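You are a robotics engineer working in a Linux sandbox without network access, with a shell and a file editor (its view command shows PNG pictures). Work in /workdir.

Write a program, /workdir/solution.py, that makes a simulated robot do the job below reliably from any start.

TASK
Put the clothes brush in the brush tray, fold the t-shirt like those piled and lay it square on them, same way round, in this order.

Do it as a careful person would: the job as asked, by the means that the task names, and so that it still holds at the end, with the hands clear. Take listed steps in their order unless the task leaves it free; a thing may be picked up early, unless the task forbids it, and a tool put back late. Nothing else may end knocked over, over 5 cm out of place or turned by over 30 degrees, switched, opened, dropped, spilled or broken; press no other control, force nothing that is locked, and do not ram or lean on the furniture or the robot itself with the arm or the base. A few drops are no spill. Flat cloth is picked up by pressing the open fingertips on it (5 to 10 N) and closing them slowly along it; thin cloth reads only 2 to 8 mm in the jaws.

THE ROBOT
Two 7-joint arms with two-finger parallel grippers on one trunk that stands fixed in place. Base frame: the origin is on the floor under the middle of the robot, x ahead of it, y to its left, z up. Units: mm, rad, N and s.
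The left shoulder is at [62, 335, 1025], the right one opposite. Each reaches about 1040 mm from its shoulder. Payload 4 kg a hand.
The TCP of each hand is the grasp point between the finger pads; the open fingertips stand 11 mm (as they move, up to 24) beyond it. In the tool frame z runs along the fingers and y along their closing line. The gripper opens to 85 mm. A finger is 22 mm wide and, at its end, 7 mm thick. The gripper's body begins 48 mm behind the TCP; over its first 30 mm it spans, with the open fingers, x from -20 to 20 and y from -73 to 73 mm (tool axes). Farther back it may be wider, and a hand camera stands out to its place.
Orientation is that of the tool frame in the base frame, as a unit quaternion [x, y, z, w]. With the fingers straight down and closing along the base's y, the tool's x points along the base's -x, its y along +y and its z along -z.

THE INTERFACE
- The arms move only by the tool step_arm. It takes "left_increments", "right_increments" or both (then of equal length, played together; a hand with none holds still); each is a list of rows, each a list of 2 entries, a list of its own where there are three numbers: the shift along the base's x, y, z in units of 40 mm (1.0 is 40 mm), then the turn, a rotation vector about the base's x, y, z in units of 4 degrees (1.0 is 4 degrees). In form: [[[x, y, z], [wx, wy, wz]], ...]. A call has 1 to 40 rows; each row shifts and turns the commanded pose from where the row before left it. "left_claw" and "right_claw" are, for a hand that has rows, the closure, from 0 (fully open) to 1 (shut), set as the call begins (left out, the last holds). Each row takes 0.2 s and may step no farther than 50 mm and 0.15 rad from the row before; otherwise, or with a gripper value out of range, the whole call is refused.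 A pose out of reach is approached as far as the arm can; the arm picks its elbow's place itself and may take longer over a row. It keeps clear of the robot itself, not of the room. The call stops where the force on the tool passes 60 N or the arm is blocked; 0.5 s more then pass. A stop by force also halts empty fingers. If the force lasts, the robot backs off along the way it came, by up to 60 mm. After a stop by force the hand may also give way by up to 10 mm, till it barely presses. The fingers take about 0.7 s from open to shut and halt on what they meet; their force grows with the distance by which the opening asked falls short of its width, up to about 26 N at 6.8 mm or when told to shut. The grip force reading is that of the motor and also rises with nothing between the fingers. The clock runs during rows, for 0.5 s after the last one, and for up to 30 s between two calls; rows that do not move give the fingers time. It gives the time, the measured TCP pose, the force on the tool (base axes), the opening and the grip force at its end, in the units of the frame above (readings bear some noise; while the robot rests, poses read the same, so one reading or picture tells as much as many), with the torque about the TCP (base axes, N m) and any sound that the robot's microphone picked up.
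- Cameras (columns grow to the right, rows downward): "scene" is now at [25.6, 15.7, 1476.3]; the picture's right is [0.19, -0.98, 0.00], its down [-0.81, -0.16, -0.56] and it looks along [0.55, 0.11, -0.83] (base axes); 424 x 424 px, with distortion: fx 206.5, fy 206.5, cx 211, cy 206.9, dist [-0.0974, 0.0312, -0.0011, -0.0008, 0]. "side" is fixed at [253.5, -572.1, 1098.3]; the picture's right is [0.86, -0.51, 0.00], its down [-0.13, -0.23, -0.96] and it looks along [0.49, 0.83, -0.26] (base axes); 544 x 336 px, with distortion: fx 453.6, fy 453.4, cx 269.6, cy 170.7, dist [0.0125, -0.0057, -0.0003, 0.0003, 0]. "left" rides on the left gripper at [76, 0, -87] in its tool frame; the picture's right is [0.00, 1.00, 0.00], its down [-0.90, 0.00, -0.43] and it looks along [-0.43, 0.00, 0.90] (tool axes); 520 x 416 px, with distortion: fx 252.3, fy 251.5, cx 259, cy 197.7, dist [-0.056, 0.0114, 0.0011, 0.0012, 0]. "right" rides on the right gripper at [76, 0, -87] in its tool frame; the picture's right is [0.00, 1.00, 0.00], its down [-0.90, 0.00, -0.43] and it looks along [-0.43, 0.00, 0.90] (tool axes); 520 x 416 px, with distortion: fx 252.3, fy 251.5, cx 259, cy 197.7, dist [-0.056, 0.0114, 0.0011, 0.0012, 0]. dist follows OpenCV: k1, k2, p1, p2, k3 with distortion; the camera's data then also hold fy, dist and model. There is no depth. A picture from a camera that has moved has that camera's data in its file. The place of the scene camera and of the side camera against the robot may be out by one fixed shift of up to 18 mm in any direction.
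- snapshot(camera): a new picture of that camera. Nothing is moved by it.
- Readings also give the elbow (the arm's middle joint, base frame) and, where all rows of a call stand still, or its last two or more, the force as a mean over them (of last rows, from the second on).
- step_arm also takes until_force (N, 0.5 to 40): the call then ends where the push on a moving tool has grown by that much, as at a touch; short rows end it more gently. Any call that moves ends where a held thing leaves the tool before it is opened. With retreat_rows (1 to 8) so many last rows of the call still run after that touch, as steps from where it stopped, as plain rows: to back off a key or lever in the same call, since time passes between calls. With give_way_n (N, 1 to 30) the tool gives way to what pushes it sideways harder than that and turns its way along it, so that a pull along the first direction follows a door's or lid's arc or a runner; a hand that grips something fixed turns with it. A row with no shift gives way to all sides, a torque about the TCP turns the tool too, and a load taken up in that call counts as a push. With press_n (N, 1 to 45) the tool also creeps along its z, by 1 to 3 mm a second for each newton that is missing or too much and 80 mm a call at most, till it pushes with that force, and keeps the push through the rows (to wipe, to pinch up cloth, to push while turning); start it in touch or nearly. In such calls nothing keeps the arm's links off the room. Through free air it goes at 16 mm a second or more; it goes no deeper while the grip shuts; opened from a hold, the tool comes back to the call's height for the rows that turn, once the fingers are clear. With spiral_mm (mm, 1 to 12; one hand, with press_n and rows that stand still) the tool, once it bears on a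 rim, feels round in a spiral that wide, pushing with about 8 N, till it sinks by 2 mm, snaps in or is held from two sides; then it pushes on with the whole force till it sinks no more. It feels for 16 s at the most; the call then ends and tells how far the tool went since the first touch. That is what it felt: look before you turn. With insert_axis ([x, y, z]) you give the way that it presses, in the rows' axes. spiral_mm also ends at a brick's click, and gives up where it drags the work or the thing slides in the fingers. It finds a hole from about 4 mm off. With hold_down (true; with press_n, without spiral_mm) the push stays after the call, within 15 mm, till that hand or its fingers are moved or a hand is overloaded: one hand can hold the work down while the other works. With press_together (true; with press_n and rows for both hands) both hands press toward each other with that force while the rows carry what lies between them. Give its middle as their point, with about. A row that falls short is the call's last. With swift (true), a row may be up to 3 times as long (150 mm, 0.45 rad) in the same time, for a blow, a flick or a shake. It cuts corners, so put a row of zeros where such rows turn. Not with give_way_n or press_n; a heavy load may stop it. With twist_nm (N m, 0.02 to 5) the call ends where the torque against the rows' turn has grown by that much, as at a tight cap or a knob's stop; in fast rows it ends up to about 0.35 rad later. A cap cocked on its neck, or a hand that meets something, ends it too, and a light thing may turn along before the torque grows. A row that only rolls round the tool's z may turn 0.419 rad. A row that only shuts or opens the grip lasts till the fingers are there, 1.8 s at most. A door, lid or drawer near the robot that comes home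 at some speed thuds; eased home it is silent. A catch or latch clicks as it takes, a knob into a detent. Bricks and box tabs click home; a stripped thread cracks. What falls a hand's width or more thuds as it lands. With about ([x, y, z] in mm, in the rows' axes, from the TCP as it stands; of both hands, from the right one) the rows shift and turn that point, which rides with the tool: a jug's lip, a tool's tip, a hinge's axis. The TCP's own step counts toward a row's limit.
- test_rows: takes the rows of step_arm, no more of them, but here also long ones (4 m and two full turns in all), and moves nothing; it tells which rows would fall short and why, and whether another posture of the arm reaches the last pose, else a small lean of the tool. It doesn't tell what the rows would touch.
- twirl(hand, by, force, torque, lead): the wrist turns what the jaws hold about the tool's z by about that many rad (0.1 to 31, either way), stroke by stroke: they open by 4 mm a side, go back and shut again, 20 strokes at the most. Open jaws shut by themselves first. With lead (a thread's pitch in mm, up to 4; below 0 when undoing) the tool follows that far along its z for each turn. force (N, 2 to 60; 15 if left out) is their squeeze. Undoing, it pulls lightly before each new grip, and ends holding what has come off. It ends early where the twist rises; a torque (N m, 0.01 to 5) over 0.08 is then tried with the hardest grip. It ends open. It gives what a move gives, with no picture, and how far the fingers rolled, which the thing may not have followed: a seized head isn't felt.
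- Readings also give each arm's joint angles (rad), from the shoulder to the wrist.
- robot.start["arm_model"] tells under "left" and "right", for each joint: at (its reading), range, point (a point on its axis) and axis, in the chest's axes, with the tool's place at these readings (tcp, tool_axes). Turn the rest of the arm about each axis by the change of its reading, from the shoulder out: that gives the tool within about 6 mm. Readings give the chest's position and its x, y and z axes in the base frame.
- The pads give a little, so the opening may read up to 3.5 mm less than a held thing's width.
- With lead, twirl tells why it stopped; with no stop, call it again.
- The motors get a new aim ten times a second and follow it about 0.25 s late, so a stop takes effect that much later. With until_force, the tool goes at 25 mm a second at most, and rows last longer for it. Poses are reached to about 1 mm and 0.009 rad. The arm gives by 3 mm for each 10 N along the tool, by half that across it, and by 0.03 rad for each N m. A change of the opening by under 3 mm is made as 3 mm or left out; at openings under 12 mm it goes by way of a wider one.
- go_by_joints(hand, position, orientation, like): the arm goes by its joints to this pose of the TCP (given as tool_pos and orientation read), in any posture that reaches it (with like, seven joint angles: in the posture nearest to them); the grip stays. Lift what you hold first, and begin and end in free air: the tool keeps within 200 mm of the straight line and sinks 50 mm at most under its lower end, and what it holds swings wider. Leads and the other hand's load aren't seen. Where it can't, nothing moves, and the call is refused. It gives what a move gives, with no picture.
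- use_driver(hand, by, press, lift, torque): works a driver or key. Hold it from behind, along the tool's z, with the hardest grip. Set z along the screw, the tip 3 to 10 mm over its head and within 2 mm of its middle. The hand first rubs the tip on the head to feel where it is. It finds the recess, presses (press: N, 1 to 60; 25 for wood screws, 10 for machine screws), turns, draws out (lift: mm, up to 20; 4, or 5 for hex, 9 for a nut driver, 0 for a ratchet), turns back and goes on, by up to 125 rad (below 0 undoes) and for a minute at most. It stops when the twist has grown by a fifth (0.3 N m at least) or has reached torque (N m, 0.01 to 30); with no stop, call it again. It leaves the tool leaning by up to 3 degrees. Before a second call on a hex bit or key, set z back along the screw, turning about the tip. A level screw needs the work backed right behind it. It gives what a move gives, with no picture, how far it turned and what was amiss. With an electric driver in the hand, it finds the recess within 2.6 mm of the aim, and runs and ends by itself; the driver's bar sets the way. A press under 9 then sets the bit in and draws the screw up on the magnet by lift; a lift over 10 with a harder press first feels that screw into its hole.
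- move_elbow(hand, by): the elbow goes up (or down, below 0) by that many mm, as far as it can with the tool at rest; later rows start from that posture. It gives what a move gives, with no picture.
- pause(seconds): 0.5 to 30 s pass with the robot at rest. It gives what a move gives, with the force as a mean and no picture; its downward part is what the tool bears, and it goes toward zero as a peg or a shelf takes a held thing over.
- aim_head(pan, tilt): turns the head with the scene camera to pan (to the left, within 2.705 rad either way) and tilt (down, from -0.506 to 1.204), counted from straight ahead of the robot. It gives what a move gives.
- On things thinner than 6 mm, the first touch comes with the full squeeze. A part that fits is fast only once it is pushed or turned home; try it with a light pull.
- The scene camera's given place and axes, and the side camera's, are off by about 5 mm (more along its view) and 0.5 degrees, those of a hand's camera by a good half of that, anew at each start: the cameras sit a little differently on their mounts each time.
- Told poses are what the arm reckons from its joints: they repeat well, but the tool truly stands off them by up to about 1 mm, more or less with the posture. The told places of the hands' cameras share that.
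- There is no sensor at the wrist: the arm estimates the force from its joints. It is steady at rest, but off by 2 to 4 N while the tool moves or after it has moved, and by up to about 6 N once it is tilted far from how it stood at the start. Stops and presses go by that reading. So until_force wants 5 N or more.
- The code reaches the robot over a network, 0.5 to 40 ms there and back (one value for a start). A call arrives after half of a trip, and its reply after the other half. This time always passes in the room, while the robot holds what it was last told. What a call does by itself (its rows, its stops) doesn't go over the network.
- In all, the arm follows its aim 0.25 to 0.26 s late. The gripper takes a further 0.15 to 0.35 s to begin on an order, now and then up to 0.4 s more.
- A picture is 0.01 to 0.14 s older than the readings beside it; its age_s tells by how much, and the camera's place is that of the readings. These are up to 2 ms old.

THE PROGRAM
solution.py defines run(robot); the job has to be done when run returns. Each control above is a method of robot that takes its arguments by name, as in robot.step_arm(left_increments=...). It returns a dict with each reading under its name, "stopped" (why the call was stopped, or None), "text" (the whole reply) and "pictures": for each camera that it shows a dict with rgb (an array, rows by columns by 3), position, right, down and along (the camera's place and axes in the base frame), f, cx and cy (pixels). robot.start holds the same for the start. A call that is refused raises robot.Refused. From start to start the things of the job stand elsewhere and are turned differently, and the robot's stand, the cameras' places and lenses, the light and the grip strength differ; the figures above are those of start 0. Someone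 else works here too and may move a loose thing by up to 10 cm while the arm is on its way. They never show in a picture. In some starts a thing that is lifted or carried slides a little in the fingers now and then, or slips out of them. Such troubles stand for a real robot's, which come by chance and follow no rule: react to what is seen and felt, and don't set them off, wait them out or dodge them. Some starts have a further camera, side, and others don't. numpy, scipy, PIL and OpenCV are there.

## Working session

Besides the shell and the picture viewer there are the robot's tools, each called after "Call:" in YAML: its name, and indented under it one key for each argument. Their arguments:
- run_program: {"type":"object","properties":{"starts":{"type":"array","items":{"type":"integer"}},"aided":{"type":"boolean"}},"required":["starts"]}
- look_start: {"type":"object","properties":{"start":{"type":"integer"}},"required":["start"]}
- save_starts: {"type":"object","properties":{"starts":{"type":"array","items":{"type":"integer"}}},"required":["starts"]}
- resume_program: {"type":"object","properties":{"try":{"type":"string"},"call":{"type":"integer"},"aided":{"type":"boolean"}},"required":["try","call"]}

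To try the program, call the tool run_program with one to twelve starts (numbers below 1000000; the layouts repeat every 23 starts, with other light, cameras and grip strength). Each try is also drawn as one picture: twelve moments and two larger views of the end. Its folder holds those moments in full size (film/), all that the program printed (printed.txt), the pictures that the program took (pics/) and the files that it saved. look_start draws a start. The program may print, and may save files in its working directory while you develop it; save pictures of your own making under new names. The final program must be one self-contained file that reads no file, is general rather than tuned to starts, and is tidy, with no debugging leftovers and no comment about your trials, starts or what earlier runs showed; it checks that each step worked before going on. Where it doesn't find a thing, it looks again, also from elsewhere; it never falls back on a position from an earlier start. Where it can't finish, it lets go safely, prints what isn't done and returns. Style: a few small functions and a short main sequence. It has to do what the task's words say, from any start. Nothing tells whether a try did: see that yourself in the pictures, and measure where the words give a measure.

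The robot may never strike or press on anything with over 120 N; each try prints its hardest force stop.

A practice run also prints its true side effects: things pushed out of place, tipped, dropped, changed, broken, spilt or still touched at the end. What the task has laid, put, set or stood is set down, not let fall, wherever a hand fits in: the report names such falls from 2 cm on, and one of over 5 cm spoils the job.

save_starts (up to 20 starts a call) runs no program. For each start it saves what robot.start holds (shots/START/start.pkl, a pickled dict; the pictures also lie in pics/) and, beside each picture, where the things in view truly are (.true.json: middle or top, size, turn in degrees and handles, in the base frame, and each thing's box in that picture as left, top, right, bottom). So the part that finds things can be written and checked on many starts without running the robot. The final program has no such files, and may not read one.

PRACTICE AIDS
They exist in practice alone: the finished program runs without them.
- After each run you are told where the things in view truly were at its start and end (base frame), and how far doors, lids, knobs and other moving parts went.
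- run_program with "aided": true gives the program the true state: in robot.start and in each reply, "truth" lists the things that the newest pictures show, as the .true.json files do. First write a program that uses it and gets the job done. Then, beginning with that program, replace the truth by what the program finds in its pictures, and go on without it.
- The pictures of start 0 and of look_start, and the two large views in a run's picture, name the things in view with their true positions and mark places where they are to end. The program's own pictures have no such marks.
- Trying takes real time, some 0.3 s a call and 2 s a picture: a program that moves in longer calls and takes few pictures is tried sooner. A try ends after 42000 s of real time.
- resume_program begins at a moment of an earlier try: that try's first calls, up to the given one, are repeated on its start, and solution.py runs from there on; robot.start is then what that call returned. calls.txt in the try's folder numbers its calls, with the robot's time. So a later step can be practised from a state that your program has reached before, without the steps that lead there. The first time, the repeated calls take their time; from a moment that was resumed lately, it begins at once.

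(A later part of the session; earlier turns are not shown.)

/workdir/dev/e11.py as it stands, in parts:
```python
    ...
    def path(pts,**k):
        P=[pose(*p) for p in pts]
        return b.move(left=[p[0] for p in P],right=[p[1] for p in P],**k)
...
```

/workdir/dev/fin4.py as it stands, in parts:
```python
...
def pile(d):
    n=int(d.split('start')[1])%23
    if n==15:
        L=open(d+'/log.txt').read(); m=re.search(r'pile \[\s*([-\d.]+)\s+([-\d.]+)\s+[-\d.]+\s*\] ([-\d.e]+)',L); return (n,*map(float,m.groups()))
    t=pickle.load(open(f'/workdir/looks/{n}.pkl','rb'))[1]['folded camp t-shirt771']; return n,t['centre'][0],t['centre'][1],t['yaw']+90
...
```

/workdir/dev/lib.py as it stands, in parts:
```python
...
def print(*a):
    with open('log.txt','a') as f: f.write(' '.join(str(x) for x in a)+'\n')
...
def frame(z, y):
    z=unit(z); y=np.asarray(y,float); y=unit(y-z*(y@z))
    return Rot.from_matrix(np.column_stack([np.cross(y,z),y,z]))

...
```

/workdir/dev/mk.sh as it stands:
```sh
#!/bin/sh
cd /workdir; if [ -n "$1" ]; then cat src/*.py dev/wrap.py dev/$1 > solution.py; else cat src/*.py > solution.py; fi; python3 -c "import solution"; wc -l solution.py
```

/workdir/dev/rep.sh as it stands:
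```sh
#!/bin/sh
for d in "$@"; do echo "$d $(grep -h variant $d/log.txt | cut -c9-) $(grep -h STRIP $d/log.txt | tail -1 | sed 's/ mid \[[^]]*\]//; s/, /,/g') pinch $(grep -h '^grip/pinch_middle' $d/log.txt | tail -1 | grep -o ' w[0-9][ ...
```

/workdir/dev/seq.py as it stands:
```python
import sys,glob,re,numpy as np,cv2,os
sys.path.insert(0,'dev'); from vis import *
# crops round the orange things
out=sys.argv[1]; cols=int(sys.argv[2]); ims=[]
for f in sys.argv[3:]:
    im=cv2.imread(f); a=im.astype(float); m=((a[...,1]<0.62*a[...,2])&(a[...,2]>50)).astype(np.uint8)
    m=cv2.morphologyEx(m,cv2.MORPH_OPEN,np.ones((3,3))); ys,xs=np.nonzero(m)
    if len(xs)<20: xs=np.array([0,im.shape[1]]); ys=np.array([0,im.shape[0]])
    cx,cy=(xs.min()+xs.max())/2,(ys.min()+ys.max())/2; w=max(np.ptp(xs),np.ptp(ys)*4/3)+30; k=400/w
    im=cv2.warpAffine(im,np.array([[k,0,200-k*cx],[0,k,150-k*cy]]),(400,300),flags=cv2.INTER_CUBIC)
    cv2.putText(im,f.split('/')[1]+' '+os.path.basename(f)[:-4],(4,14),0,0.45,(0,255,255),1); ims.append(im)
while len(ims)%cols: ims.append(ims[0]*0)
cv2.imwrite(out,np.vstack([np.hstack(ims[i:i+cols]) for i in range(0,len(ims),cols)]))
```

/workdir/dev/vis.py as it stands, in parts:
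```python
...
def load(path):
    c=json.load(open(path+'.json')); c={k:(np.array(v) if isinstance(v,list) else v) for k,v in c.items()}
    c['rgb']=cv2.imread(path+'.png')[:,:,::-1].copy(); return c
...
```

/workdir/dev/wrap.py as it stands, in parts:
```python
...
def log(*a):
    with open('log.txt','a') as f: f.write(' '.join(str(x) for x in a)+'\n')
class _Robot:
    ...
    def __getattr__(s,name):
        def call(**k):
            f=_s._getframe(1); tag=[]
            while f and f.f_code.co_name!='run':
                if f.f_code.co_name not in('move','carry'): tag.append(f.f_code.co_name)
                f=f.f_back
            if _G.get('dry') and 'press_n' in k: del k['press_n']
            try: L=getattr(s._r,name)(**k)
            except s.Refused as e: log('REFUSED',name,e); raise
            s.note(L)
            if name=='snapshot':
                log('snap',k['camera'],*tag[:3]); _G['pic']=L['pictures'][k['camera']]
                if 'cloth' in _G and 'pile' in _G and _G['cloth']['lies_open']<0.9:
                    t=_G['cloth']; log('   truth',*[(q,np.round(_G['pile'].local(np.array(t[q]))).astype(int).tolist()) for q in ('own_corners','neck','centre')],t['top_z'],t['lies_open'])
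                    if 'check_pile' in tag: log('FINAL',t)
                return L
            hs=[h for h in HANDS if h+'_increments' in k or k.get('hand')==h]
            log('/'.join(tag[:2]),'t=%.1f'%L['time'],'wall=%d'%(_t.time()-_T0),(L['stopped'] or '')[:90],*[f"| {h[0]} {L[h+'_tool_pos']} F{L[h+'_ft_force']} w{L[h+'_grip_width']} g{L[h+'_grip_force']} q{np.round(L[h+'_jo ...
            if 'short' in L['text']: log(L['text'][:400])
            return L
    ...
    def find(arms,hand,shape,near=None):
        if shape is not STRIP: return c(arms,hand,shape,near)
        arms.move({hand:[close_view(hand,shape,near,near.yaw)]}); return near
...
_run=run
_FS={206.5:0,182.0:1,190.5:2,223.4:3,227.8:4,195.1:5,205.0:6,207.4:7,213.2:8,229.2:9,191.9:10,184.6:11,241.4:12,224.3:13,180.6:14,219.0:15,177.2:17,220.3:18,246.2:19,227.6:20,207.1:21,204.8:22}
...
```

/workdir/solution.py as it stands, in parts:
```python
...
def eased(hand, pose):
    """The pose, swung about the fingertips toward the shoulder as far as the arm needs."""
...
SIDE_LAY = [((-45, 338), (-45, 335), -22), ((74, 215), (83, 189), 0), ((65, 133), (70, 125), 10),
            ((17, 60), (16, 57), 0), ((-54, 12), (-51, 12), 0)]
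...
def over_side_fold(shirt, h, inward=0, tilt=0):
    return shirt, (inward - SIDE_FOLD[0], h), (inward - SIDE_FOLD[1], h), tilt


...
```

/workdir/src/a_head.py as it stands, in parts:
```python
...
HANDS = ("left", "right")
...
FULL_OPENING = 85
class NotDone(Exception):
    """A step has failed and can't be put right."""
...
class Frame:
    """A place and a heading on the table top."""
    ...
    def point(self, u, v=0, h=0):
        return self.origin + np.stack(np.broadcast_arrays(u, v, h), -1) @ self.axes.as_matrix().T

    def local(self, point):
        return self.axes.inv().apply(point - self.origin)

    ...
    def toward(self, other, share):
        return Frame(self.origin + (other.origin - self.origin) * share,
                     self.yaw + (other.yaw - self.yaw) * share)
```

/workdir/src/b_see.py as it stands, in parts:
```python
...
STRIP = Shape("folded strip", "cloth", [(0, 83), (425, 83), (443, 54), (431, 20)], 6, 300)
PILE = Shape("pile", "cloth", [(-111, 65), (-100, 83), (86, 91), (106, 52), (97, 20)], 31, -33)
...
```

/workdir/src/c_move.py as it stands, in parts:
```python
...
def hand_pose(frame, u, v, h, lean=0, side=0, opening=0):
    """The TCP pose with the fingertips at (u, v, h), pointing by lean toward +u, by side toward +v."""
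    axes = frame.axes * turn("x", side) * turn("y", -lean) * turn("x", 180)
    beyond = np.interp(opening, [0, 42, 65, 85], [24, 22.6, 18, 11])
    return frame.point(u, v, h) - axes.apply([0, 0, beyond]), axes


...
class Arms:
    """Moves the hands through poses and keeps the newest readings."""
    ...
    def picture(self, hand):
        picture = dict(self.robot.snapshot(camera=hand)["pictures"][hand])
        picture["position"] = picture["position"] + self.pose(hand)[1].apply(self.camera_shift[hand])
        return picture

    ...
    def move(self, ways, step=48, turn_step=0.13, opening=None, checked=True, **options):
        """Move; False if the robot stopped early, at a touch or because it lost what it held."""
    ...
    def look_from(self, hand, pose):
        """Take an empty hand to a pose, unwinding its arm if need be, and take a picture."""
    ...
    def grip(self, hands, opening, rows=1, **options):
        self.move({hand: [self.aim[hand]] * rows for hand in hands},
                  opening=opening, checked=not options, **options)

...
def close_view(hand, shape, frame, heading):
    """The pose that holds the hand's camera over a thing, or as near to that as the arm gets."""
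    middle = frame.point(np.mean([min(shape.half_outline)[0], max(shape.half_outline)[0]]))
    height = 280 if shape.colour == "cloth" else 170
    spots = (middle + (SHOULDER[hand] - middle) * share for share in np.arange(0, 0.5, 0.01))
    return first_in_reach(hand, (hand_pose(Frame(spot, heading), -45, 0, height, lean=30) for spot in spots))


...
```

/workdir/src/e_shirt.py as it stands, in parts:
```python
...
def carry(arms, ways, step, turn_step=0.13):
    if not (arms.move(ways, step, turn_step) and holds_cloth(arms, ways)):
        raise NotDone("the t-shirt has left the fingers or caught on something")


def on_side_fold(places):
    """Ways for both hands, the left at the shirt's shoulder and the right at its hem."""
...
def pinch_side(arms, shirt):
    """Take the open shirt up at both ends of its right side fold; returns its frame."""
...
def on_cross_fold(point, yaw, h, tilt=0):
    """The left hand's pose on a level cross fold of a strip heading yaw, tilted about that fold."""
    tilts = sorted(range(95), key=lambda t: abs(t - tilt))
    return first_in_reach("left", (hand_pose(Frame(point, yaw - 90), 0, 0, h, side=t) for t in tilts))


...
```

View /workdir/pics/s.png

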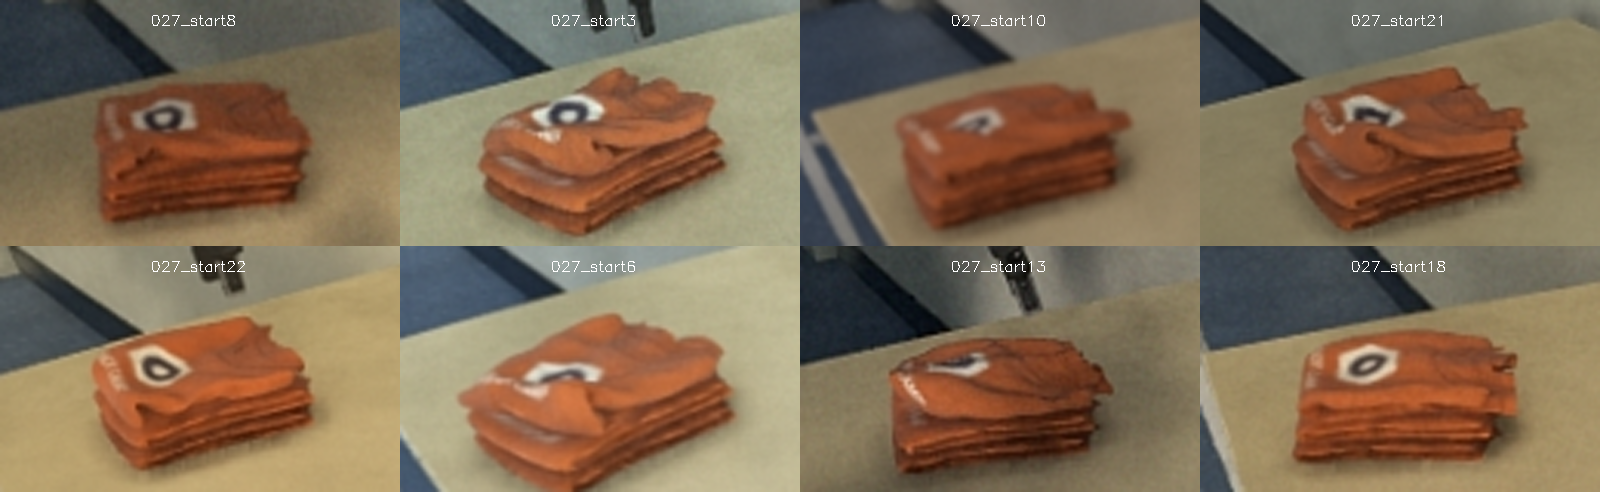

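```bash
cd /workdir; tail -3 runs/027_start21/calls.txt; cat > dev/x1.py <<'E'
def run(robot):
    r=_Robot(robot); arms=Arms(r); pile=Frame((704,580),8); _G['pile']=pile; log('pile',pile.origin,pile.yaw)
    def views():
        for hd in (0,75,-75):
            try:
                F=Frame(pile.point(-20),pile.yaw+hd)
                arms.move({'left':[hand_pose(F,-110,0,200,40),hand_pose(F,-130,0,85,55)]},opening=85,checked=False); arms.picture('left')
                arms.move({'left':[hand_pose(F,-110,0,200,40),hand_pose(pile,-110,0,200,30)]},checked=False)
            except Exception as e: log(e)
        arms.look_from('left',close_view('left',PILE,pile,pile.yaw))
    views()
    F=Frame(pile.origin,pile.yaw-90)
    for v in (-68,68):
        P=lambda h: on_cross_fold(pile.point(-65,v),pile.yaw,h)
        arms.move({'left':[P(150),P(105)]},opening=30); arms.move({'left':[P(42)]},step=6,until_force=6); arms.grip(['left'],30,rows=3); arms.move({'left':[P(130)]},step=15,checked=False); arms.picture('right')
    views()
E
dev/mk.sh x1.py
```

```text
92 156.0 s snapshot
93 156.7 s step_arm
94 156.8 s snapshot
611 solution.py
```

Call:
resume_program:
  try: "027_start21"
  call: 93
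  aided: true

```text
start 21: the program ran to its end; ended at 213 s after 32 calls; force stops 0; side effects: none; picture: runs/029_start21/film.png
truly, at the start (base frame, mm): clothes brush middle [676.0, -89.0, 754.0], turned -1.0 degrees; brush tray top [682.0, -225.0, 744.0], turned -5.0 degrees; orange camp t-shirt middle [746.0, 174.0, 742.0], its own corners (two of the hem, then the upper outer ends) [[490.0, 300.0, 742.0], [544.0, -28.0, 742.0], [900.0, -56.0, 743.0], [817.0, 442.0, 743.0]], the middle of its top edge [945.0, 207.0, 742.0], 100% lying open; brush tray middle [682.0, -225.0, 754.0], turned -5.0 degrees
truly, at the end (base frame, mm): clothes brush middle [684.0, -225.0, 758.0], turned -6.0 degrees; brush tray top [682.0, -225.0, 744.0], turned -5.0 degrees; orange camp t-shirt middle [697.0, 580.0, 797.0], its own corners (two of the hem, then the upper outer ends) [[791.0, 593.0, 796.0], [827.0, 573.0, 792.0], [708.0, 638.0, 808.0], [722.0, 519.0, 794.0]], the middle of its top edge [796.0, 583.0, 804.0], 24% lying open; folded camp t-shirt middle [704.0, 580.0, 771.0], turned -82.0 degrees; folded camp t-shirt middle [704.0, 570.0, 750.0], turned -84.0 degrees; brush tray middle [682.0, -225.0, 754.0], turned -5.0 degrees
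```

```bash
cd /workdir; cut -c1-190 runs/029_start21/log.txt | grep -v '^ t=.*w8[45]'; python3 dev/seq.py pics/s.png 4 runs/029_start21/pics/*_left.png
```

```text
pile [704. 580. 740.] 8
views t=158.9 wall=848  | l [537.0, 556.5, 838.9] F[0.7, -0.4, 0.2] w85.1 g0.0 q[-1.3, 1.0, -0.8, 2.3, 0.0, -0.7, 0.9]
snap left picture views
   truth ('own_corners', [[89, 0, 56], [121, -24, 52], [13, 57, 69], [9, -63, 55]]) ('neck', [92, -10, 64]) ('centre', [-6, 1, 60]) 837.0 0.24
views t=160.8 wall=850  | l [583.0, 563.9, 961.3] F[-0.1, 0.3, 0.1] w85.1 g0.0 q[-0.7, 0.4, -0.2, 1.8, -0.2, 0.5, 0.5]
views t=164.2 wall=853  | l [665.6, 428.9, 838.5] F[0.8, -1.5, -0.7] w85.1 g0.0 q[0.8, 1.3, 1.2, 1.3, -0.2, 1.0, -1.5]
snap left picture views
   truth ('own_corners', [[89, 0, 56], [121, -24, 52], [13, 57, 69], [9, -63, 55]]) ('neck', [92, -10, 64]) ('centre', [-6, 1, 60]) 837.0 0.24
views t=167.7 wall=856  | l [583.1, 562.9, 959.9] F[2.1, 0.8, 1.2] w85.1 g0.0 q[-0.7, 0.4, -0.2, 1.8, -0.2, 0.5, 0.5]
views t=170.9 wall=859  | l [631.3, 682.7, 958.0] F[0.6, 1.7, -0.2] w85.1 g0.1 q[-0.8, 1.3, -0.7, 0.1, -0.0, 1.9, 1.7]
time: 170.9
left_tool_pos: [631.3, 682.7, 958.0]
left_orientation: [0.806, -0.486, 0.287, 0.178]
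left_ft_force: [0.6, 1.7, -0.2]
left_moment: [-0.26, 0.05, -0.59]
left_grip_width: 85.1
left_grip_force: 0.1
left_joint angles: [-0.845, 1.326, -0.686, 0.058, -0.021, 1.936, 1.689]
left_elbow: [325.0, 638.9, 1130.0]
left hand out of reach, approached as far as the arm can: row 11 (row 11: joint 4 at it
snap left picture views
   truth ('own_corners', [[89, 0, 56], [121, -24, 52], [13, 57, 69], [9, -63, 55]]) ('neck', [92, -10, 64]) ('centre', [-6, 1, 60]) 837.0 0.24
views t=171.7 wall=860  | l [631.1, 683.3, 958.6] F[0.2, 1.2, -0.7] w85.1 g0.0 q[-0.8, 1.3, -0.7, 0.1, -0.0, 1.9, 1.7]
time: 171.7
left_tool_pos: [631.1, 683.3, 958.6]
left_orientation: [0.807, -0.486, 0.287, 0.177]
left_ft_force: [0.2, 1.2, -0.7]
left_moment: [-0.1, -0.01, -0.41]
left_grip_width: 85.1
left_grip_force: 0.0
left_joint angles: [-0.846, 1.325, -0.686, 0.061, -0.021, 1.932, 1.689]
left_elbow: [323.9, 640.1, 1131.0]
left hand out of reach, approached as far as the arm can: row 1 (row 1: joint 4 at its 
look_from/views t=174.7 wall=863  | l [644.7, 570.8, 1040.4] F[0.9, 0.5, 0.6] w85.1 g0.1 q[-0.6, 0.5, -0.2, 1.4, -0.1, 0.8, 0.4]
snap left picture look_from views
   truth ('own_corners', [[89, 0, 56], [121, -24, 52], [13, 57, 69], [9, -63, 55]]) ('neck', [92, -10, 64]) ('centre', [-6, 1, 60]) 837.0 0.24
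 t=178.8 wall=866  | l [648.5, 504.5, 868.4] F[1.5, -0.9, -2.1] w30.4 g0.0 q[-0.5, 0.9, -0.4, 1.1, 0.3, 1.2, 1.5]
 t=181.8 wall=897 stopped in row 11 (left hand): the force on the tool changed by as much as was asked; the  | l [649.1, 504.7, 816.1] F[0.1, 1.1, 0.1] w30.4 g0.4 q[-0.5, 1.0, -0.4, 1.1, 0.3
grip t=183.0 wall=911  | l [649.1, 504.6, 816.2] F[0.1, 1.2, -0.2] w30.4 g0.1 q[-0.5, 1.0, -0.4, 1.1, 0.3, 1.1, 1.5]
 t=185.4 wall=925  | l [648.6, 502.9, 892.4] F[1.5, 3.2, -1.2] w30.4 g0.1 q[-0.5, 0.9, -0.4, 1.0, 0.3, 1.3, 1.5]
snap right picture
   truth ('own_corners', [[89, 0, 56], [121, -24, 52], [13, 56, 69], [10, -63, 54]]) ('neck', [91, -11, 64]) ('centre', [-6, 0, 59]) 831.0 0.24
 t=186.8 wall=928  | l [630.5, 639.5, 871.8] F[1.3, 0.1, -0.2] w30.4 g0.1 q[-0.6, 1.0, -0.4, 0.9, 0.3, 1.3, 1.8]
 t=190.1 wall=955 stopped in row 11 (left hand): the force on the tool changed by as much as was asked; the  | l [630.9, 639.1, 814.7] F[0.4, -0.1, 1.4] w30.4 g0.7 q[-0.6, 1.1, -0.4, 0.9, 0.
grip t=191.2 wall=969  | l [630.3, 638.4, 814.7] F[0.3, 0.2, 2.3] w30.4 g0.4 q[-0.6, 1.1, -0.4, 0.9, 0.3, 1.2, 1.8]
 t=192.9 wall=983  | l [629.8, 637.4, 892.8] F[0.0, 0.1, -0.1] w30.4 g0.1 q[-0.6, 1.0, -0.4, 0.8, 0.3, 1.4, 1.8]
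snap right picture
   truth ('own_corners', [[88, 1, 56], [121, -24, 52], [12, 57, 68], [9, -63, 54]]) ('neck', [92, -10, 64]) ('centre', [-7, 1, 57]) 824.0 0.24
views t=197.2 wall=989  | l [535.8, 557.3, 839.5] F[1.4, 0.6, 0.8] w85.1 g0.1 q[-1.3, 1.0, -0.8, 2.3, 0.0, -0.7, 0.8]
snap left picture views
   truth ('own_corners', [[88, 1, 56], [121, -24, 52], [12, 57, 68], [9, -63, 54]]) ('neck', [92, -10, 64]) ('centre', [-7, 1, 57]) 824.0 0.24
views t=199.0 wall=992  | l [583.2, 563.4, 960.2] F[0.4, 0.8, 0.6] w85.1 g0.1 q[-0.7, 0.4, -0.2, 1.8, -0.2, 0.5, 0.5]
views t=202.4 wall=995  | l [665.9, 428.0, 838.8] F[1.2, -1.7, -1.5] w85.1 g0.0 q[0.8, 1.3, 1.2, 1.3, -0.2, 1.0, -1.5]
snap left picture views
   truth ('own_corners', [[88, 1, 56], [121, -24, 52], [12, 57, 68], [9, -63, 54]]) ('neck', [92, -10, 64]) ('centre', [-7, 1, 57]) 824.0 0.24
views t=205.8 wall=1000  | l [583.2, 561.8, 960.3] F[0.2, -0.1, -1.0] w85.1 g0.0 q[-0.7, 0.4, -0.2, 1.8, -0.2, 0.5, 0.5]
views t=209.1 wall=1003  | l [630.7, 684.6, 957.2] F[0.0, 1.0, -1.0] w85.1 g0.1 q[-0.8, 1.3, -0.7, 0.1, -0.0, 1.9, 1.7]
time: 209.1
left_tool_pos: [630.7, 684.6, 957.2]
left_orientation: [0.806, -0.486, 0.289, 0.177]
left_ft_force: [0.0, 1.0, -1.0]
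left_moment: [-0.09, 0.11, -0.23]
left_grip_width: 85.1
left_grip_force: 0.1
left_joint angles: [-0.846, 1.33, -0.675, 0.052, -0.031, 1.937, 1.695]
left_elbow: [324.9, 640.0, 1129.1]
left hand out of reach, approached as far as the arm can: row 11 (row 11: joint 4 at its
snap left picture views
   truth ('own_corners', [[88, 1, 56], [121, -24, 52], [12, 57, 68], [9, -63, 54]]) ('neck', [92, -10, 64]) ('centre', [-7, 1, 57]) 824.0 0.24
views t=209.9 wall=1005  | l [631.0, 684.4, 957.4] F[-0.1, 1.0, -1.0] w85.1 g0.0 q[-0.8, 1.3, -0.7, 0.1, -0.0, 1.9, 1.7]
time: 209.9
left_tool_pos: [631.0, 684.4, 957.4]
left_orientation: [0.806, -0.486, 0.289, 0.177]
left_ft_force: [-0.1, 1.0, -1.0]
left_moment: [-0.09, 0.11, -0.23]
left_grip_width: 85.1
left_grip_force: 0.0
left_joint angles: [-0.846, 1.33, -0.675, 0.052, -0.033, 1.937, 1.695]
left_elbow: [324.9, 640.0, 1129.1]
left hand out of reach, approached as far as the arm can: row 1 (row 1: joint 4 at its 
look_from/views t=212.8 wall=1008  | l [643.8, 572.6, 1040.4] F[0.7, 1.1, -0.6] w85.1 g0.0 q[-0.6, 0.5, -0.2, 1.4, -0.1, 0.8, 0.4]
snap left picture look_from views
   truth ('own_corners', [[88, 1, 56], [121, -24, 52], [12, 57, 68], [9, -63, 54]]) ('neck', [92, -10, 64]) ('centre', [-7, 1, 57]) 824.0 0.24
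```

View /workdir/pics/s.png

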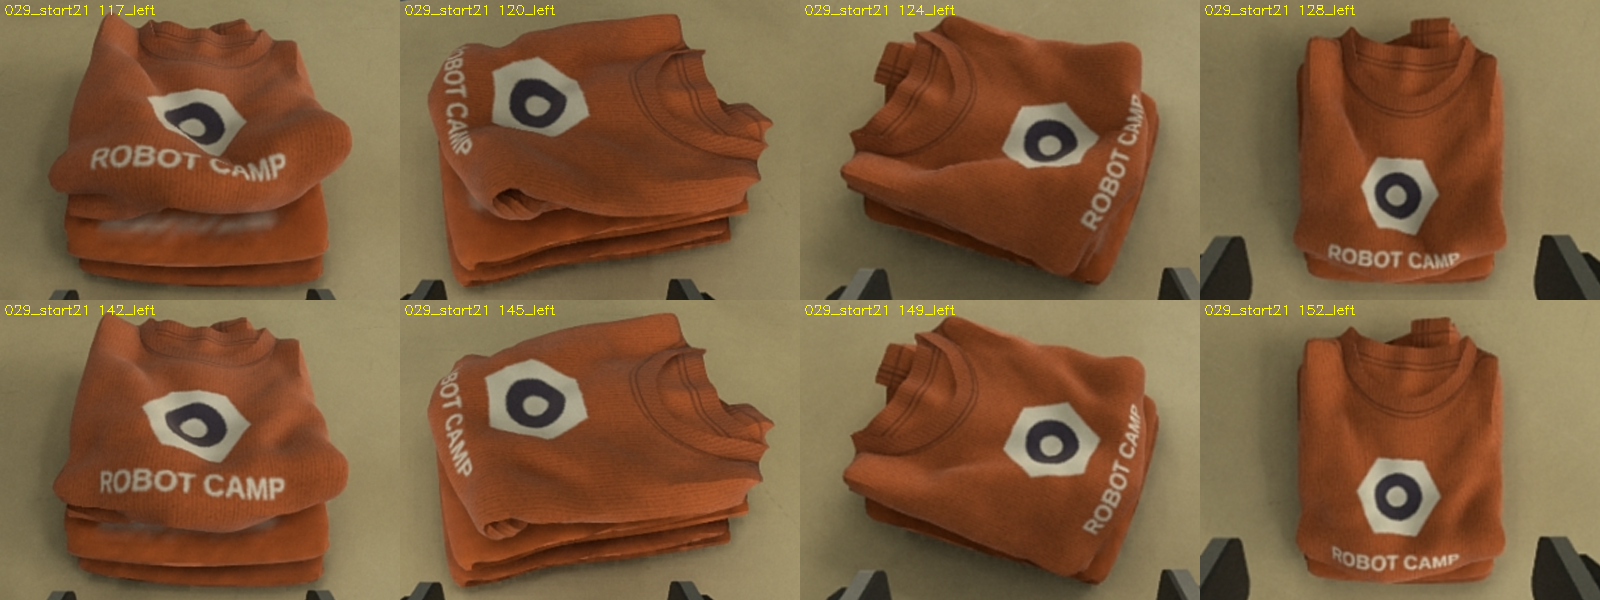

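```bash
cd /workdir; sed -i "s/            if 'short' in L\['text'\]: log(L\['text'\]\[:400\])/            if 'short' in L['text']: log('SHORT',L['text'].split('\\\\n')[-1][:200])/" dev/wrap.py; grep -n SHORT dev/wrap.py; cat > dev/x1.py <<'E'
def run(robot):
    r=_Robot(robot); arms=Arms(r); pile=Frame((704,580),8); _G['pile']=pile; log('pile',pile.origin,pile.yaw)
    def views():
        for hd in (0,75):
            F=Frame(pile.point(-20),pile.yaw+hd)
            arms.move({'left':[hand_pose(F,-110,0,200,40),hand_pose(F,-130,0,85,55)]},opening=85,checked=False); arms.picture('left')
            arms.move({'left':[hand_pose(F,-110,0,200,40),hand_pose(pile,-110,0,200,30)]},checked=False)
        arms.look_from('left',close_view('left',PILE,pile,pile.yaw))
    def pats(L):
      for u,v in L:
        P=lambda h: on_cross_fold(pile.point(u,v),pile.yaw,h)
        arms.move({'left':[P(110)]},opening=32); arms.move({'left':[P(70),P(56),P(51),P(51),P(51),P(70),P(110)]},step=25,checked=False); arms.picture('right')
    pats([(-70,-70),(-5,-72),(60,-72),(60,72),(-5,72),(-70,70)])
    views()
    pats([(-72,35),(-72,0),(-72,-35),(-5,-40),(60,-40),(60,40),(-5,40)])
    views()
E
dev/mk.sh x1.py
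```

```text
35:            if 'short' in L['text']: log('SHORT',L['text'].split('\n')[-1][:200])
611 solution.py
```

Call:
resume_program:
  try: "027_start21"
  call: 93
  aided: true

```text
start 21: the program ran to its end; ended at 238 s after 55 calls; force stops 0; side effects: none; picture: runs/030_start21/film.png
truly, at the start (base frame, mm): clothes brush middle [676.0, -89.0, 754.0], turned -1.0 degrees; brush tray top [682.0, -225.0, 744.0], turned -5.0 degrees; orange camp t-shirt middle [746.0, 174.0, 742.0], its own corners (two of the hem, then the upper outer ends) [[490.0, 300.0, 742.0], [544.0, -28.0, 742.0], [900.0, -56.0, 743.0], [817.0, 442.0, 743.0]], the middle of its top edge [945.0, 207.0, 742.0], 100% lying open; brush tray middle [682.0, -225.0, 754.0], turned -5.0 degrees
truly, at the end (base frame, mm): clothes brush middle [684.0, -225.0, 758.0], turned -6.0 degrees; brush tray top [682.0, -225.0, 744.0], turned -5.0 degrees; orange camp t-shirt middle [697.0, 579.0, 795.0], its own corners (two of the hem, then the upper outer ends) [[791.0, 592.0, 796.0], [827.0, 573.0, 793.0], [708.0, 638.0, 798.0], [723.0, 519.0, 793.0]], the middle of its top edge [798.0, 581.0, 802.0], 25% lying open; folded camp t-shirt middle [704.0, 580.0, 771.0], turned -82.0 degrees; folded camp t-shirt middle [704.0, 570.0, 750.0], turned -84.0 degrees; brush tray middle [682.0, -225.0, 754.0], turned -5.0 degrees
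```

```bash
cd /workdir; grep truth runs/030_start21/log.txt | uniq| cut -c25-; python3 dev/seq.py pics/s.png 3 runs/030_start21/pics/*_left.png
```

```text
 [[89, 0, 56], [121, -24, 52], [13, 56, 69], [10, -63, 54]]) ('neck', [92, -10, 64]) ('centre', [-6, 0, 58]) 831.0 0.24
 [[89, 0, 56], [121, -24, 52], [13, 56, 69], [10, -63, 52]]) ('neck', [92, -11, 64]) ('centre', [-6, -1, 58]) 831.0 0.24
 [[89, 0, 56], [121, -24, 52], [13, 56, 69], [11, -64, 53]]) ('neck', [92, -12, 63]) ('centre', [-6, -1, 58]) 831.0 0.24
 [[89, 0, 56], [121, -24, 53], [14, 56, 66], [11, -64, 53]]) ('neck', [92, -13, 63]) ('centre', [-6, -1, 58]) 830.0 0.24
 [[89, 1, 57], [121, -24, 52], [13, 56, 60], [10, -63, 53]]) ('neck', [93, -12, 63]) ('centre', [-6, 0, 57]) 828.0 0.24
 [[89, 1, 57], [121, -24, 52], [13, 56, 60], [10, -63, 53]]) ('neck', [93, -12, 63]) ('centre', [-6, 0, 57]) 824.0 0.24
 [[89, 1, 57], [121, -24, 52], [12, 57, 60], [10, -63, 53]]) ('neck', [93, -12, 63]) ('centre', [-7, 0, 56]) 817.0 0.25
 [[89, 1, 57], [121, -24, 53], [12, 57, 60], [10, -63, 53]]) ('neck', [93, -12, 63]) ('centre', [-7, 0, 56]) 817.0 0.24
 [[89, 1, 57], [121, -24, 53], [12, 57, 61], [10, -63, 53]]) ('neck', [93, -12, 63]) ('centre', [-7, 0, 55]) 817.0 0.25
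 [[89, 1, 56], [121, -24, 53], [12, 56, 61], [10, -63, 53]]) ('neck', [93, -12, 63]) ('centre', [-7, 0, 55]) 817.0 0.25
 [[89, 0, 56], [121, -24, 53], [12, 56, 61], [10, -63, 53]]) ('neck', [93, -13, 62]) ('centre', [-7, 0, 55]) 817.0 0.25
 [[89, 0, 55], [121, -24, 53], [12, 56, 61], [11, -63, 53]]) ('neck', [93, -13, 62]) ('centre', [-7, 0, 55]) 817.0 0.25
 [[88, 0, 56], [121, -24, 53], [12, 57, 58], [10, -63, 53]]) ('neck', [93, -12, 62]) ('centre', [-7, 0, 55]) 816.0 0.25
```

View /workdir/pics/s.png

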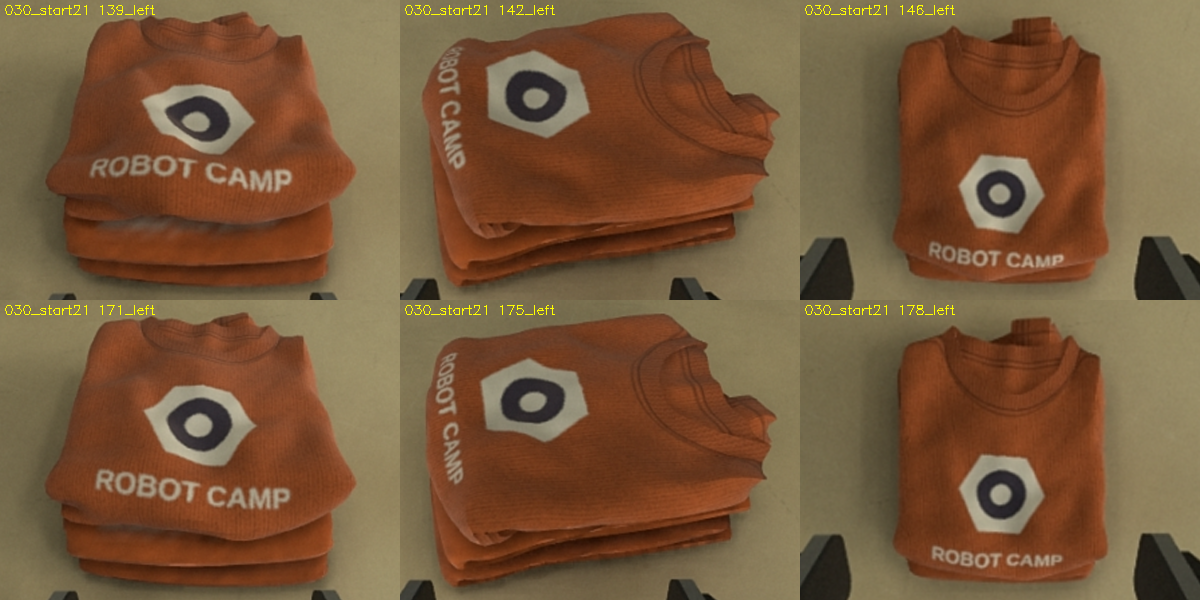

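```bash
cd /workdir; dev/mk.sh >/dev/null; cat > dev/ease.py <<'E'
import sys,pickle; sys.path.insert(0,'/workdir')
from solution import *
import glob,re
def lay(n):
    TT=pickle.load(open(f'/workdir/looks/{n}.pkl','rb'))[1]
    t=TT['orange camp t-shirt']; c=np.array(t['own_corners']); o=(c[0]+c[1])/2; d=np.array(t['neck'])-o
    p=TT['folded camp t-shirt771']
    return Frame(o,np.degrees(np.arctan2(d[1],d[0]))),Frame(p['centre'],p['yaw']+90)
if __name__=='__main__':
 for n in range(23):
    if n==15: continue
    shirt,pile=lay(n); middle = Frame(shirt.point(165), shirt.yaw + 62); strip = Frame(middle.point(-224), middle.yaw)
    def e(frame,s,h,t):
        a=hand_pose(frame,391,s[0],s[1]+3,44,t); b=hand_pose(frame,35,h[0],h[1]+2.5,35,t)
        return [np.degrees(frame.axes.inv().apply((eased(k,p)[1]*p[1].inv()).as_rotvec())).round().astype(int).tolist() for k,p in(('left',a),('right',b))]
    W=[re.findall(r'STRIP w (\[[^]]*\])',open(f).read())[-1] for f in glob.glob(f'runs/02[67]_start{n}/log.txt')]
    print(n,shirt.origin[:2],round(shirt.yaw),'pinch',e(*over_side_fold(shirt,5)),'top',e(strip,*SIDE_LAY[0]),'mid',e(strip,*SIDE_LAY[1]),'end',e(strip,*SIDE_LAY[-1]))
E
python3 dev/ease.py | sed 's/, /,/g'; dev/rep.sh runs/026_* | grep STRIP | cut -c6-200
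```

```text
0 [478.  240.5] 13 pinch [[0,0,0],[0,0,0]] top [[0,0,0],[0,0,0]] mid [[0,0,0],[0,0,0]] end [[0,0,0],[0,0,0]]
1 [514.  182.5] 4 pinch [[0,0,0],[0,0,0]] top [[0,0,0],[0,0,0]] mid [[0,0,0],[0,0,0]] end [[0,0,0],[0,0,0]]
2 [519.5 249.5] 2 pinch [[0,0,0],[0,0,0]] top [[0,0,0],[0,0,0]] mid [[0,0,0],[0,0,0]] end [[0,0,0],[0,0,0]]
3 [527.5 159. ] 9 pinch [[0,0,0],[0,0,0]] top [[0,0,0],[0,0,0]] mid [[0,0,0],[0,0,0]] end [[0,0,0],[0,0,0]]
4 [503.  154.5] 11 pinch [[0,0,0],[0,0,0]] top [[0,0,0],[0,0,0]] mid [[0,0,0],[0,0,0]] end [[0,0,0],[0,0,0]]
5 [515. 126.] 8 pinch [[0,0,0],[0,0,0]] top [[0,0,0],[0,0,0]] mid [[0,0,0],[0,0,0]] end [[0,0,0],[0,0,0]]
6 [509.5 177. ] 13 pinch [[0,0,0],[0,0,0]] top [[0,0,0],[0,0,0]] mid [[0,0,0],[0,0,0]] end [[0,0,0],[0,0,0]]
7 [529.5 203.5] 2 pinch [[0,0,0],[0,0,0]] top [[0,0,0],[0,0,0]] mid [[0,0,0],[0,0,0]] end [[0,0,0],[0,0,0]]
8 [502.5 186. ] 5 pinch [[0,0,0],[0,0,0]] top [[0,0,0],[0,0,0]] mid [[0,0,0],[0,0,0]] end [[0,0,0],[0,0,0]]
9 [506. 179.] 4 pinch [[0,0,0],[0,0,0]] top [[0,0,0],[0,0,0]] mid [[0,0,0],[0,0,0]] end [[0,0,0],[0,0,0]]
10 [503. 311.] 10 pinch [[0,0,0],[0,0,0]] top [[0,0,0],[0,0,0]] mid [[0,0,0],[0,0,0]] end [[0,0,0],[0,0,0]]
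11 [520.5 116.5] 7 pinch [[0,0,0],[0,0,0]] top [[0,0,0],[0,0,0]] mid [[0,0,0],[0,0,0]] end [[0,0,0],[0,0,0]]
12 [519. 157.] 8 pinch [[0,0,0],[0,0,0]] top [[0,0,0],[0,0,0]] mid [[0,0,0],[0,0,0]] end [[0,0,0],[0,0,0]]
13 [504.5 185.5] 6 pinch [[0,0,0],[0,0,0]] top [[0,0,0],[0,0,0]] mid [[0,0,0],[0,0,0]] end [[0,0,0],[0,0,0]]
14 [528.5 143.5] -1 pinch [[0,0,0],[0,0,0]] top [[0,0,0],[0,0,0]] mid [[0,0,0],[0,0,0]] end [[0,0,0],[0,0,0]]
16 [525. 169.] 3 pinch [[0,0,0],[0,0,0]] top [[0,0,0],[0,0,0]] mid [[0,0,0],[0,0,0]] end [[0,0,0],[0,0,0]]
17 [507. 170.] 4 pinch [[0,0,0],[0,0,0]] top [[0,0,0],[0,0,0]] mid [[0,0,0],[0,0,0]] end [[0,0,0],[0,0,0]]
18 [535.5 202.5] 0 pinch [[0,0,0],[0,0,0]] top [[0,0,0],[0,0,0]] mid [[0,0,0],[0,0,0]] end [[0,0,0],[0,0,0]]
19 [515.  116.5] 8 pinch [[0,0,0],[0,0,0]] top [[0,0,0],[0,0,0]] mid [[0,0,0],[0,0,0]] end [[0,0,0],[0,0,0]]
20 [500.5 200.5] 8 pinch [[0,0,0],[0,0,0]] top [[0,0,0],[0,0,0]] mid [[0,0,0],[0,0,0]] end [[0,0,0],[0,0,0]]
21 [517. 136.] 9 pinch [[0,0,0],[0,0,0]] top [[0,0,0],[0,0,0]] mid [[0,0,0],[0,0,0]] end [[0,0,0],[0,0,0]]
22 [493. 249.] 13 pinch [[0,0,0],[0,0,0]] top [[0,0,0],[0,0,0]] mid [[0,0,0],[0,0,0]] end [[0,0,0],[0,0,0]]
026_start0 0 (91, 75, 0)   STRIP w [161,160,165,167,171,172,179] u -1 479 logo -0.7 flaps [[10,-3,2],[8,-9,7],[361,29,4],[345,-67,1],[429,1,2]] 767.0 pinch  w6.8 
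026_start10 10 (93, 71, 0)   STRIP w [141,149,160,170,175,183,188] u 2 479 logo -0.4 flaps [[26,-20,1],[9,-14,2],[358,31,5],[347,-50,1],[430,-3,2]] 763.0 pinch  w7.2 
026_start11 11 (91, 75, 0)   STRIP w [163,164,162,160,161,162,163] u 0 479 logo 2.2 flaps [[2,11,2],[8,-16,1],[359,32,5],[312,-45,1],[427,14,2]] 767.0 pinch  w7.4 
026_start13 13 (91, 75, -4)   STRIP w [147,156,165,173,173,177,179] u 1 437 logo 1.5 flaps [[19,-19,1],[5,-12,2],[338,2,5],[339,-56,1],[428,-5,7]] 767.0 pinch  w6.0 
026_start14 14 (93, 71, -4)   STRIP w [160,160,165,171,171,178,181] u 1 479 logo -1.9 flaps [[13,-2,2],[12,-13,7],[365,39,5],[335,-51,1],[429,0,2]] 765.0 pinch  w6.8 
026_start18 18 (93, 71, -4)   STRIP w [136,145,157,168,171,176,175] u 2 436 logo -2.3 flaps [[19,-24,1],[10,-2,6],[365,37,5],[340,-47,1],[427,5,5]] 766.0 pinch  w8.4 
026_start19 19 (89, 74, 0)   STRIP w [148,152,156,158,159,161,160] u 2 479 logo -0.1 flaps [[10,-9,1],[5,-8,6],[356,34,6],[316,-26,1],[428,11,2]] 767.0 pinch  w8.4 
026_start21 21 (89, 74, 0)   STRIP w [145,154,161,169,167,173,177] u 2 438 logo -3.5 flaps [[20,-15,1],[5,1,4],[351,21,5],[342,-53,1],[429,-6,2]] 765.0 pinch  w6.9 
026_start22 22 (89, 74, -4)   STRIP w [149,154,161,166,170,169,173] u 1 438 logo -3.9 flaps [[14,-10,1],[6,-7,4],[356,21,5],[342,-54,1],[429,-9,2]] 764.0 pinch  w8.0 
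026_start3 3 (93, 71, 0)   STRIP w [158,159,166,172,174,182,186] u 1 439 logo -0.5 flaps [[10,-5,2],[8,-12,5],[361,39,4],[341,-48,1],[425,5,9]] 764.0 pinch  w6.9 Not done: the t-shirt doesn't lie
026_start6 6 (89, 74, -4)   STRIP w [160,158,161,165,167,171,171] u 0 479 logo -8.5 flaps [[14,-1,2],[7,-10,2],[355,29,5],[337,-51,1],[428,-7,2]] 767.0 pinch  w7.2 
026_start8 8 (91, 75, -4)   STRIP w [173,163,144,150,156,159,159] u -1 438 logo 5.3 flaps [[6,27,2],[7,-1,2],[356,20,6],[316,-51,1],[425,14,8]] 773.0 pinch  w7.5 
```

Call:
save_starts:
  starts: [34,57,37,60,42,65,31,54,23,46,28,51,45,68,41,64,33,56,38,44]

```text
shots/34: start.pkl, pics/000_scene.true.json, pics/000_right.true.json, pics/000_left.true.json, pics/000_side.true.json
shots/57: start.pkl, pics/000_scene.true.json, pics/000_right.true.json, pics/000_left.true.json, pics/000_side.true.json
shots/37: start.pkl, pics/000_scene.true.json, pics/000_right.true.json, pics/000_left.true.json, pics/000_side.true.json
shots/60: start.pkl, pics/000_scene.true.json, pics/000_right.true.json, pics/000_left.true.json, pics/000_side.true.json
shots/42: start.pkl, pics/000_scene.true.json, pics/000_right.true.json, pics/000_left.true.json, pics/000_side.true.json
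shots/65: start.pkl, pics/000_scene.true.json, pics/000_right.true.json, pics/000_left.true.json, pics/000_side.true.json
shots/31: start.pkl, pics/000_scene.true.json, pics/000_right.true.json, pics/000_left.true.json, pics/000_side.true.json
shots/54: start.pkl, pics/000_scene.true.json, pics/000_right.true.json, pics/000_left.true.json, pics/000_side.true.json
shots/23: start.pkl, pics/000_scene.true.json, pics/000_right.true.json, pics/000_left.true.json, pics/000_side.true.json
shots/46: start.pkl, pics/000_scene.true.json, pics/000_right.true.json, pics/000_left.true.json, pics/000_side.true.json
shots/28: start.pkl, pics/000_scene.true.json, pics/000_right.true.json, pics/000_left.true.json, pics/000_side.true.json
shots/51: start.pkl, pics/000_scene.true.json, pics/000_right.true.json, pics/000_left.true.json, pics/000_side.true.json
shots/45: start.pkl, pics/000_scene.true.json, pics/000_right.true.json, pics/000_left.true.json, pics/000_side.true.json
shots/68: start.pkl, pics/000_scene.true.json, pics/000_right.true.json, pics/000_left.true.json, pics/000_side.true.json
shots/41: start.pkl, pics/000_scene.true.json, pics/000_right.true.json, pics/000_left.true.json, pics/000_side.true.json
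shots/64: start.pkl, pics/000_scene.true.json, pics/000_right.true.json, pics/000_left.true.json, pics/000_side.true.json
shots/33: start.pkl, pics/000_scene.true.json, pics/000_right.true.json, pics/000_left.true.json, pics/000_side.true.json
shots/56: start.pkl, pics/000_scene.true.json, pics/000_right.true.json, pics/000_left.true.json, pics/000_side.true.json
shots/38: start.pkl, pics/000_scene.true.json, pics/000_right.true.json, pics/000_left.true.json, pics/000_side.true.json
shots/44: start.pkl, pics/000_scene.true.json, pics/000_right.true.json, pics/000_left.true.json, pics/000_side.true.json
```

```bash
cd /workdir; python3 - <<'E'
import pickle,glob,re
T={}
for f in glob.glob('shots/*/start.pkl'):
    s=pickle.load(open(f,'rb')); T[(s['pictures']['scene']['f'],s['pictures']['left']['f'])]=int(f.split('/')[1])
print(len(T))
s=open('dev/wrap.py').read()
a=s.index('_FS=')
s=s[:a]+'_FS='+repr(T)+'''
def run(robot):
    P=robot.start['pictures']; n=_FS.get((P['scene']['f'],P['left']['f']),-1)
    r=_Robot(robot); variant(n); _run(r)
'''
open('dev/wrap.py','w').write(s)
import json
for t in json.load(open('shots/38/pics/000_scene.true.json')): print(t)
E
cat > dev/x2.py <<'E'
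def tr(tag,F):
    t=_G['cloth']; log('  T',tag,F.local(np.array(t['own_corners']+[t['neck'],t['centre']])).round().astype(int).tolist())
def fold_sides(arms, shirt):
    shirt = pinch_side(arms, shirt); tr('pinch',shirt)
    middle = Frame(shirt.point(165), shirt.yaw + 62)
    strip = Frame(middle.point(-224), middle.yaw); log('stripframe',strip.origin,strip.yaw)
    carry(arms, on_side_fold(over_side_fold(shirt.toward(strip, k), 60 + (300+UP) * k, 40 * k, -24 * k)
                             for k in np.arange(1, 9) / 8), step=48); tr('top',strip)
    if WAIT: arms.robot.pause(seconds=WAIT); tr('wait',strip)
    def snaps():
        arms.robot.snapshot(camera='scene')
        with suppress(Exception): arms.robot.snapshot(camera='side')
    snaps(); tr('snap',strip)
    carry(arms, on_side_fold((strip, *place) for place in SIDE_LAY), step=28); tr('laid',strip)
    arms.grip(HANDS, 25)
    arms.move(on_side_fold([over_side_fold(strip, 20, 4, -5), over_side_fold(strip, 120, -11, -20)]), step=30)
    arms.move({"left": [close_view("left", STRIP, strip, strip.yaw)],
               "right": [hand_pose(Frame((560, -170), 62), 0, 0, 290, lean=70)]},
              opening=FULL_OPENING, checked=False)
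    find(arms,'left',STRIP,strip)
    raise NotDone('stop')
def variant(n):
    global UP,WAIT
    UP,WAIT=[(0,0),(0,2),(25,2)][n//23]; log('variant',n,(UP,WAIT))
E
dev/mk.sh x2.py
```

```text
41
time_s
things
618 solution.py
```

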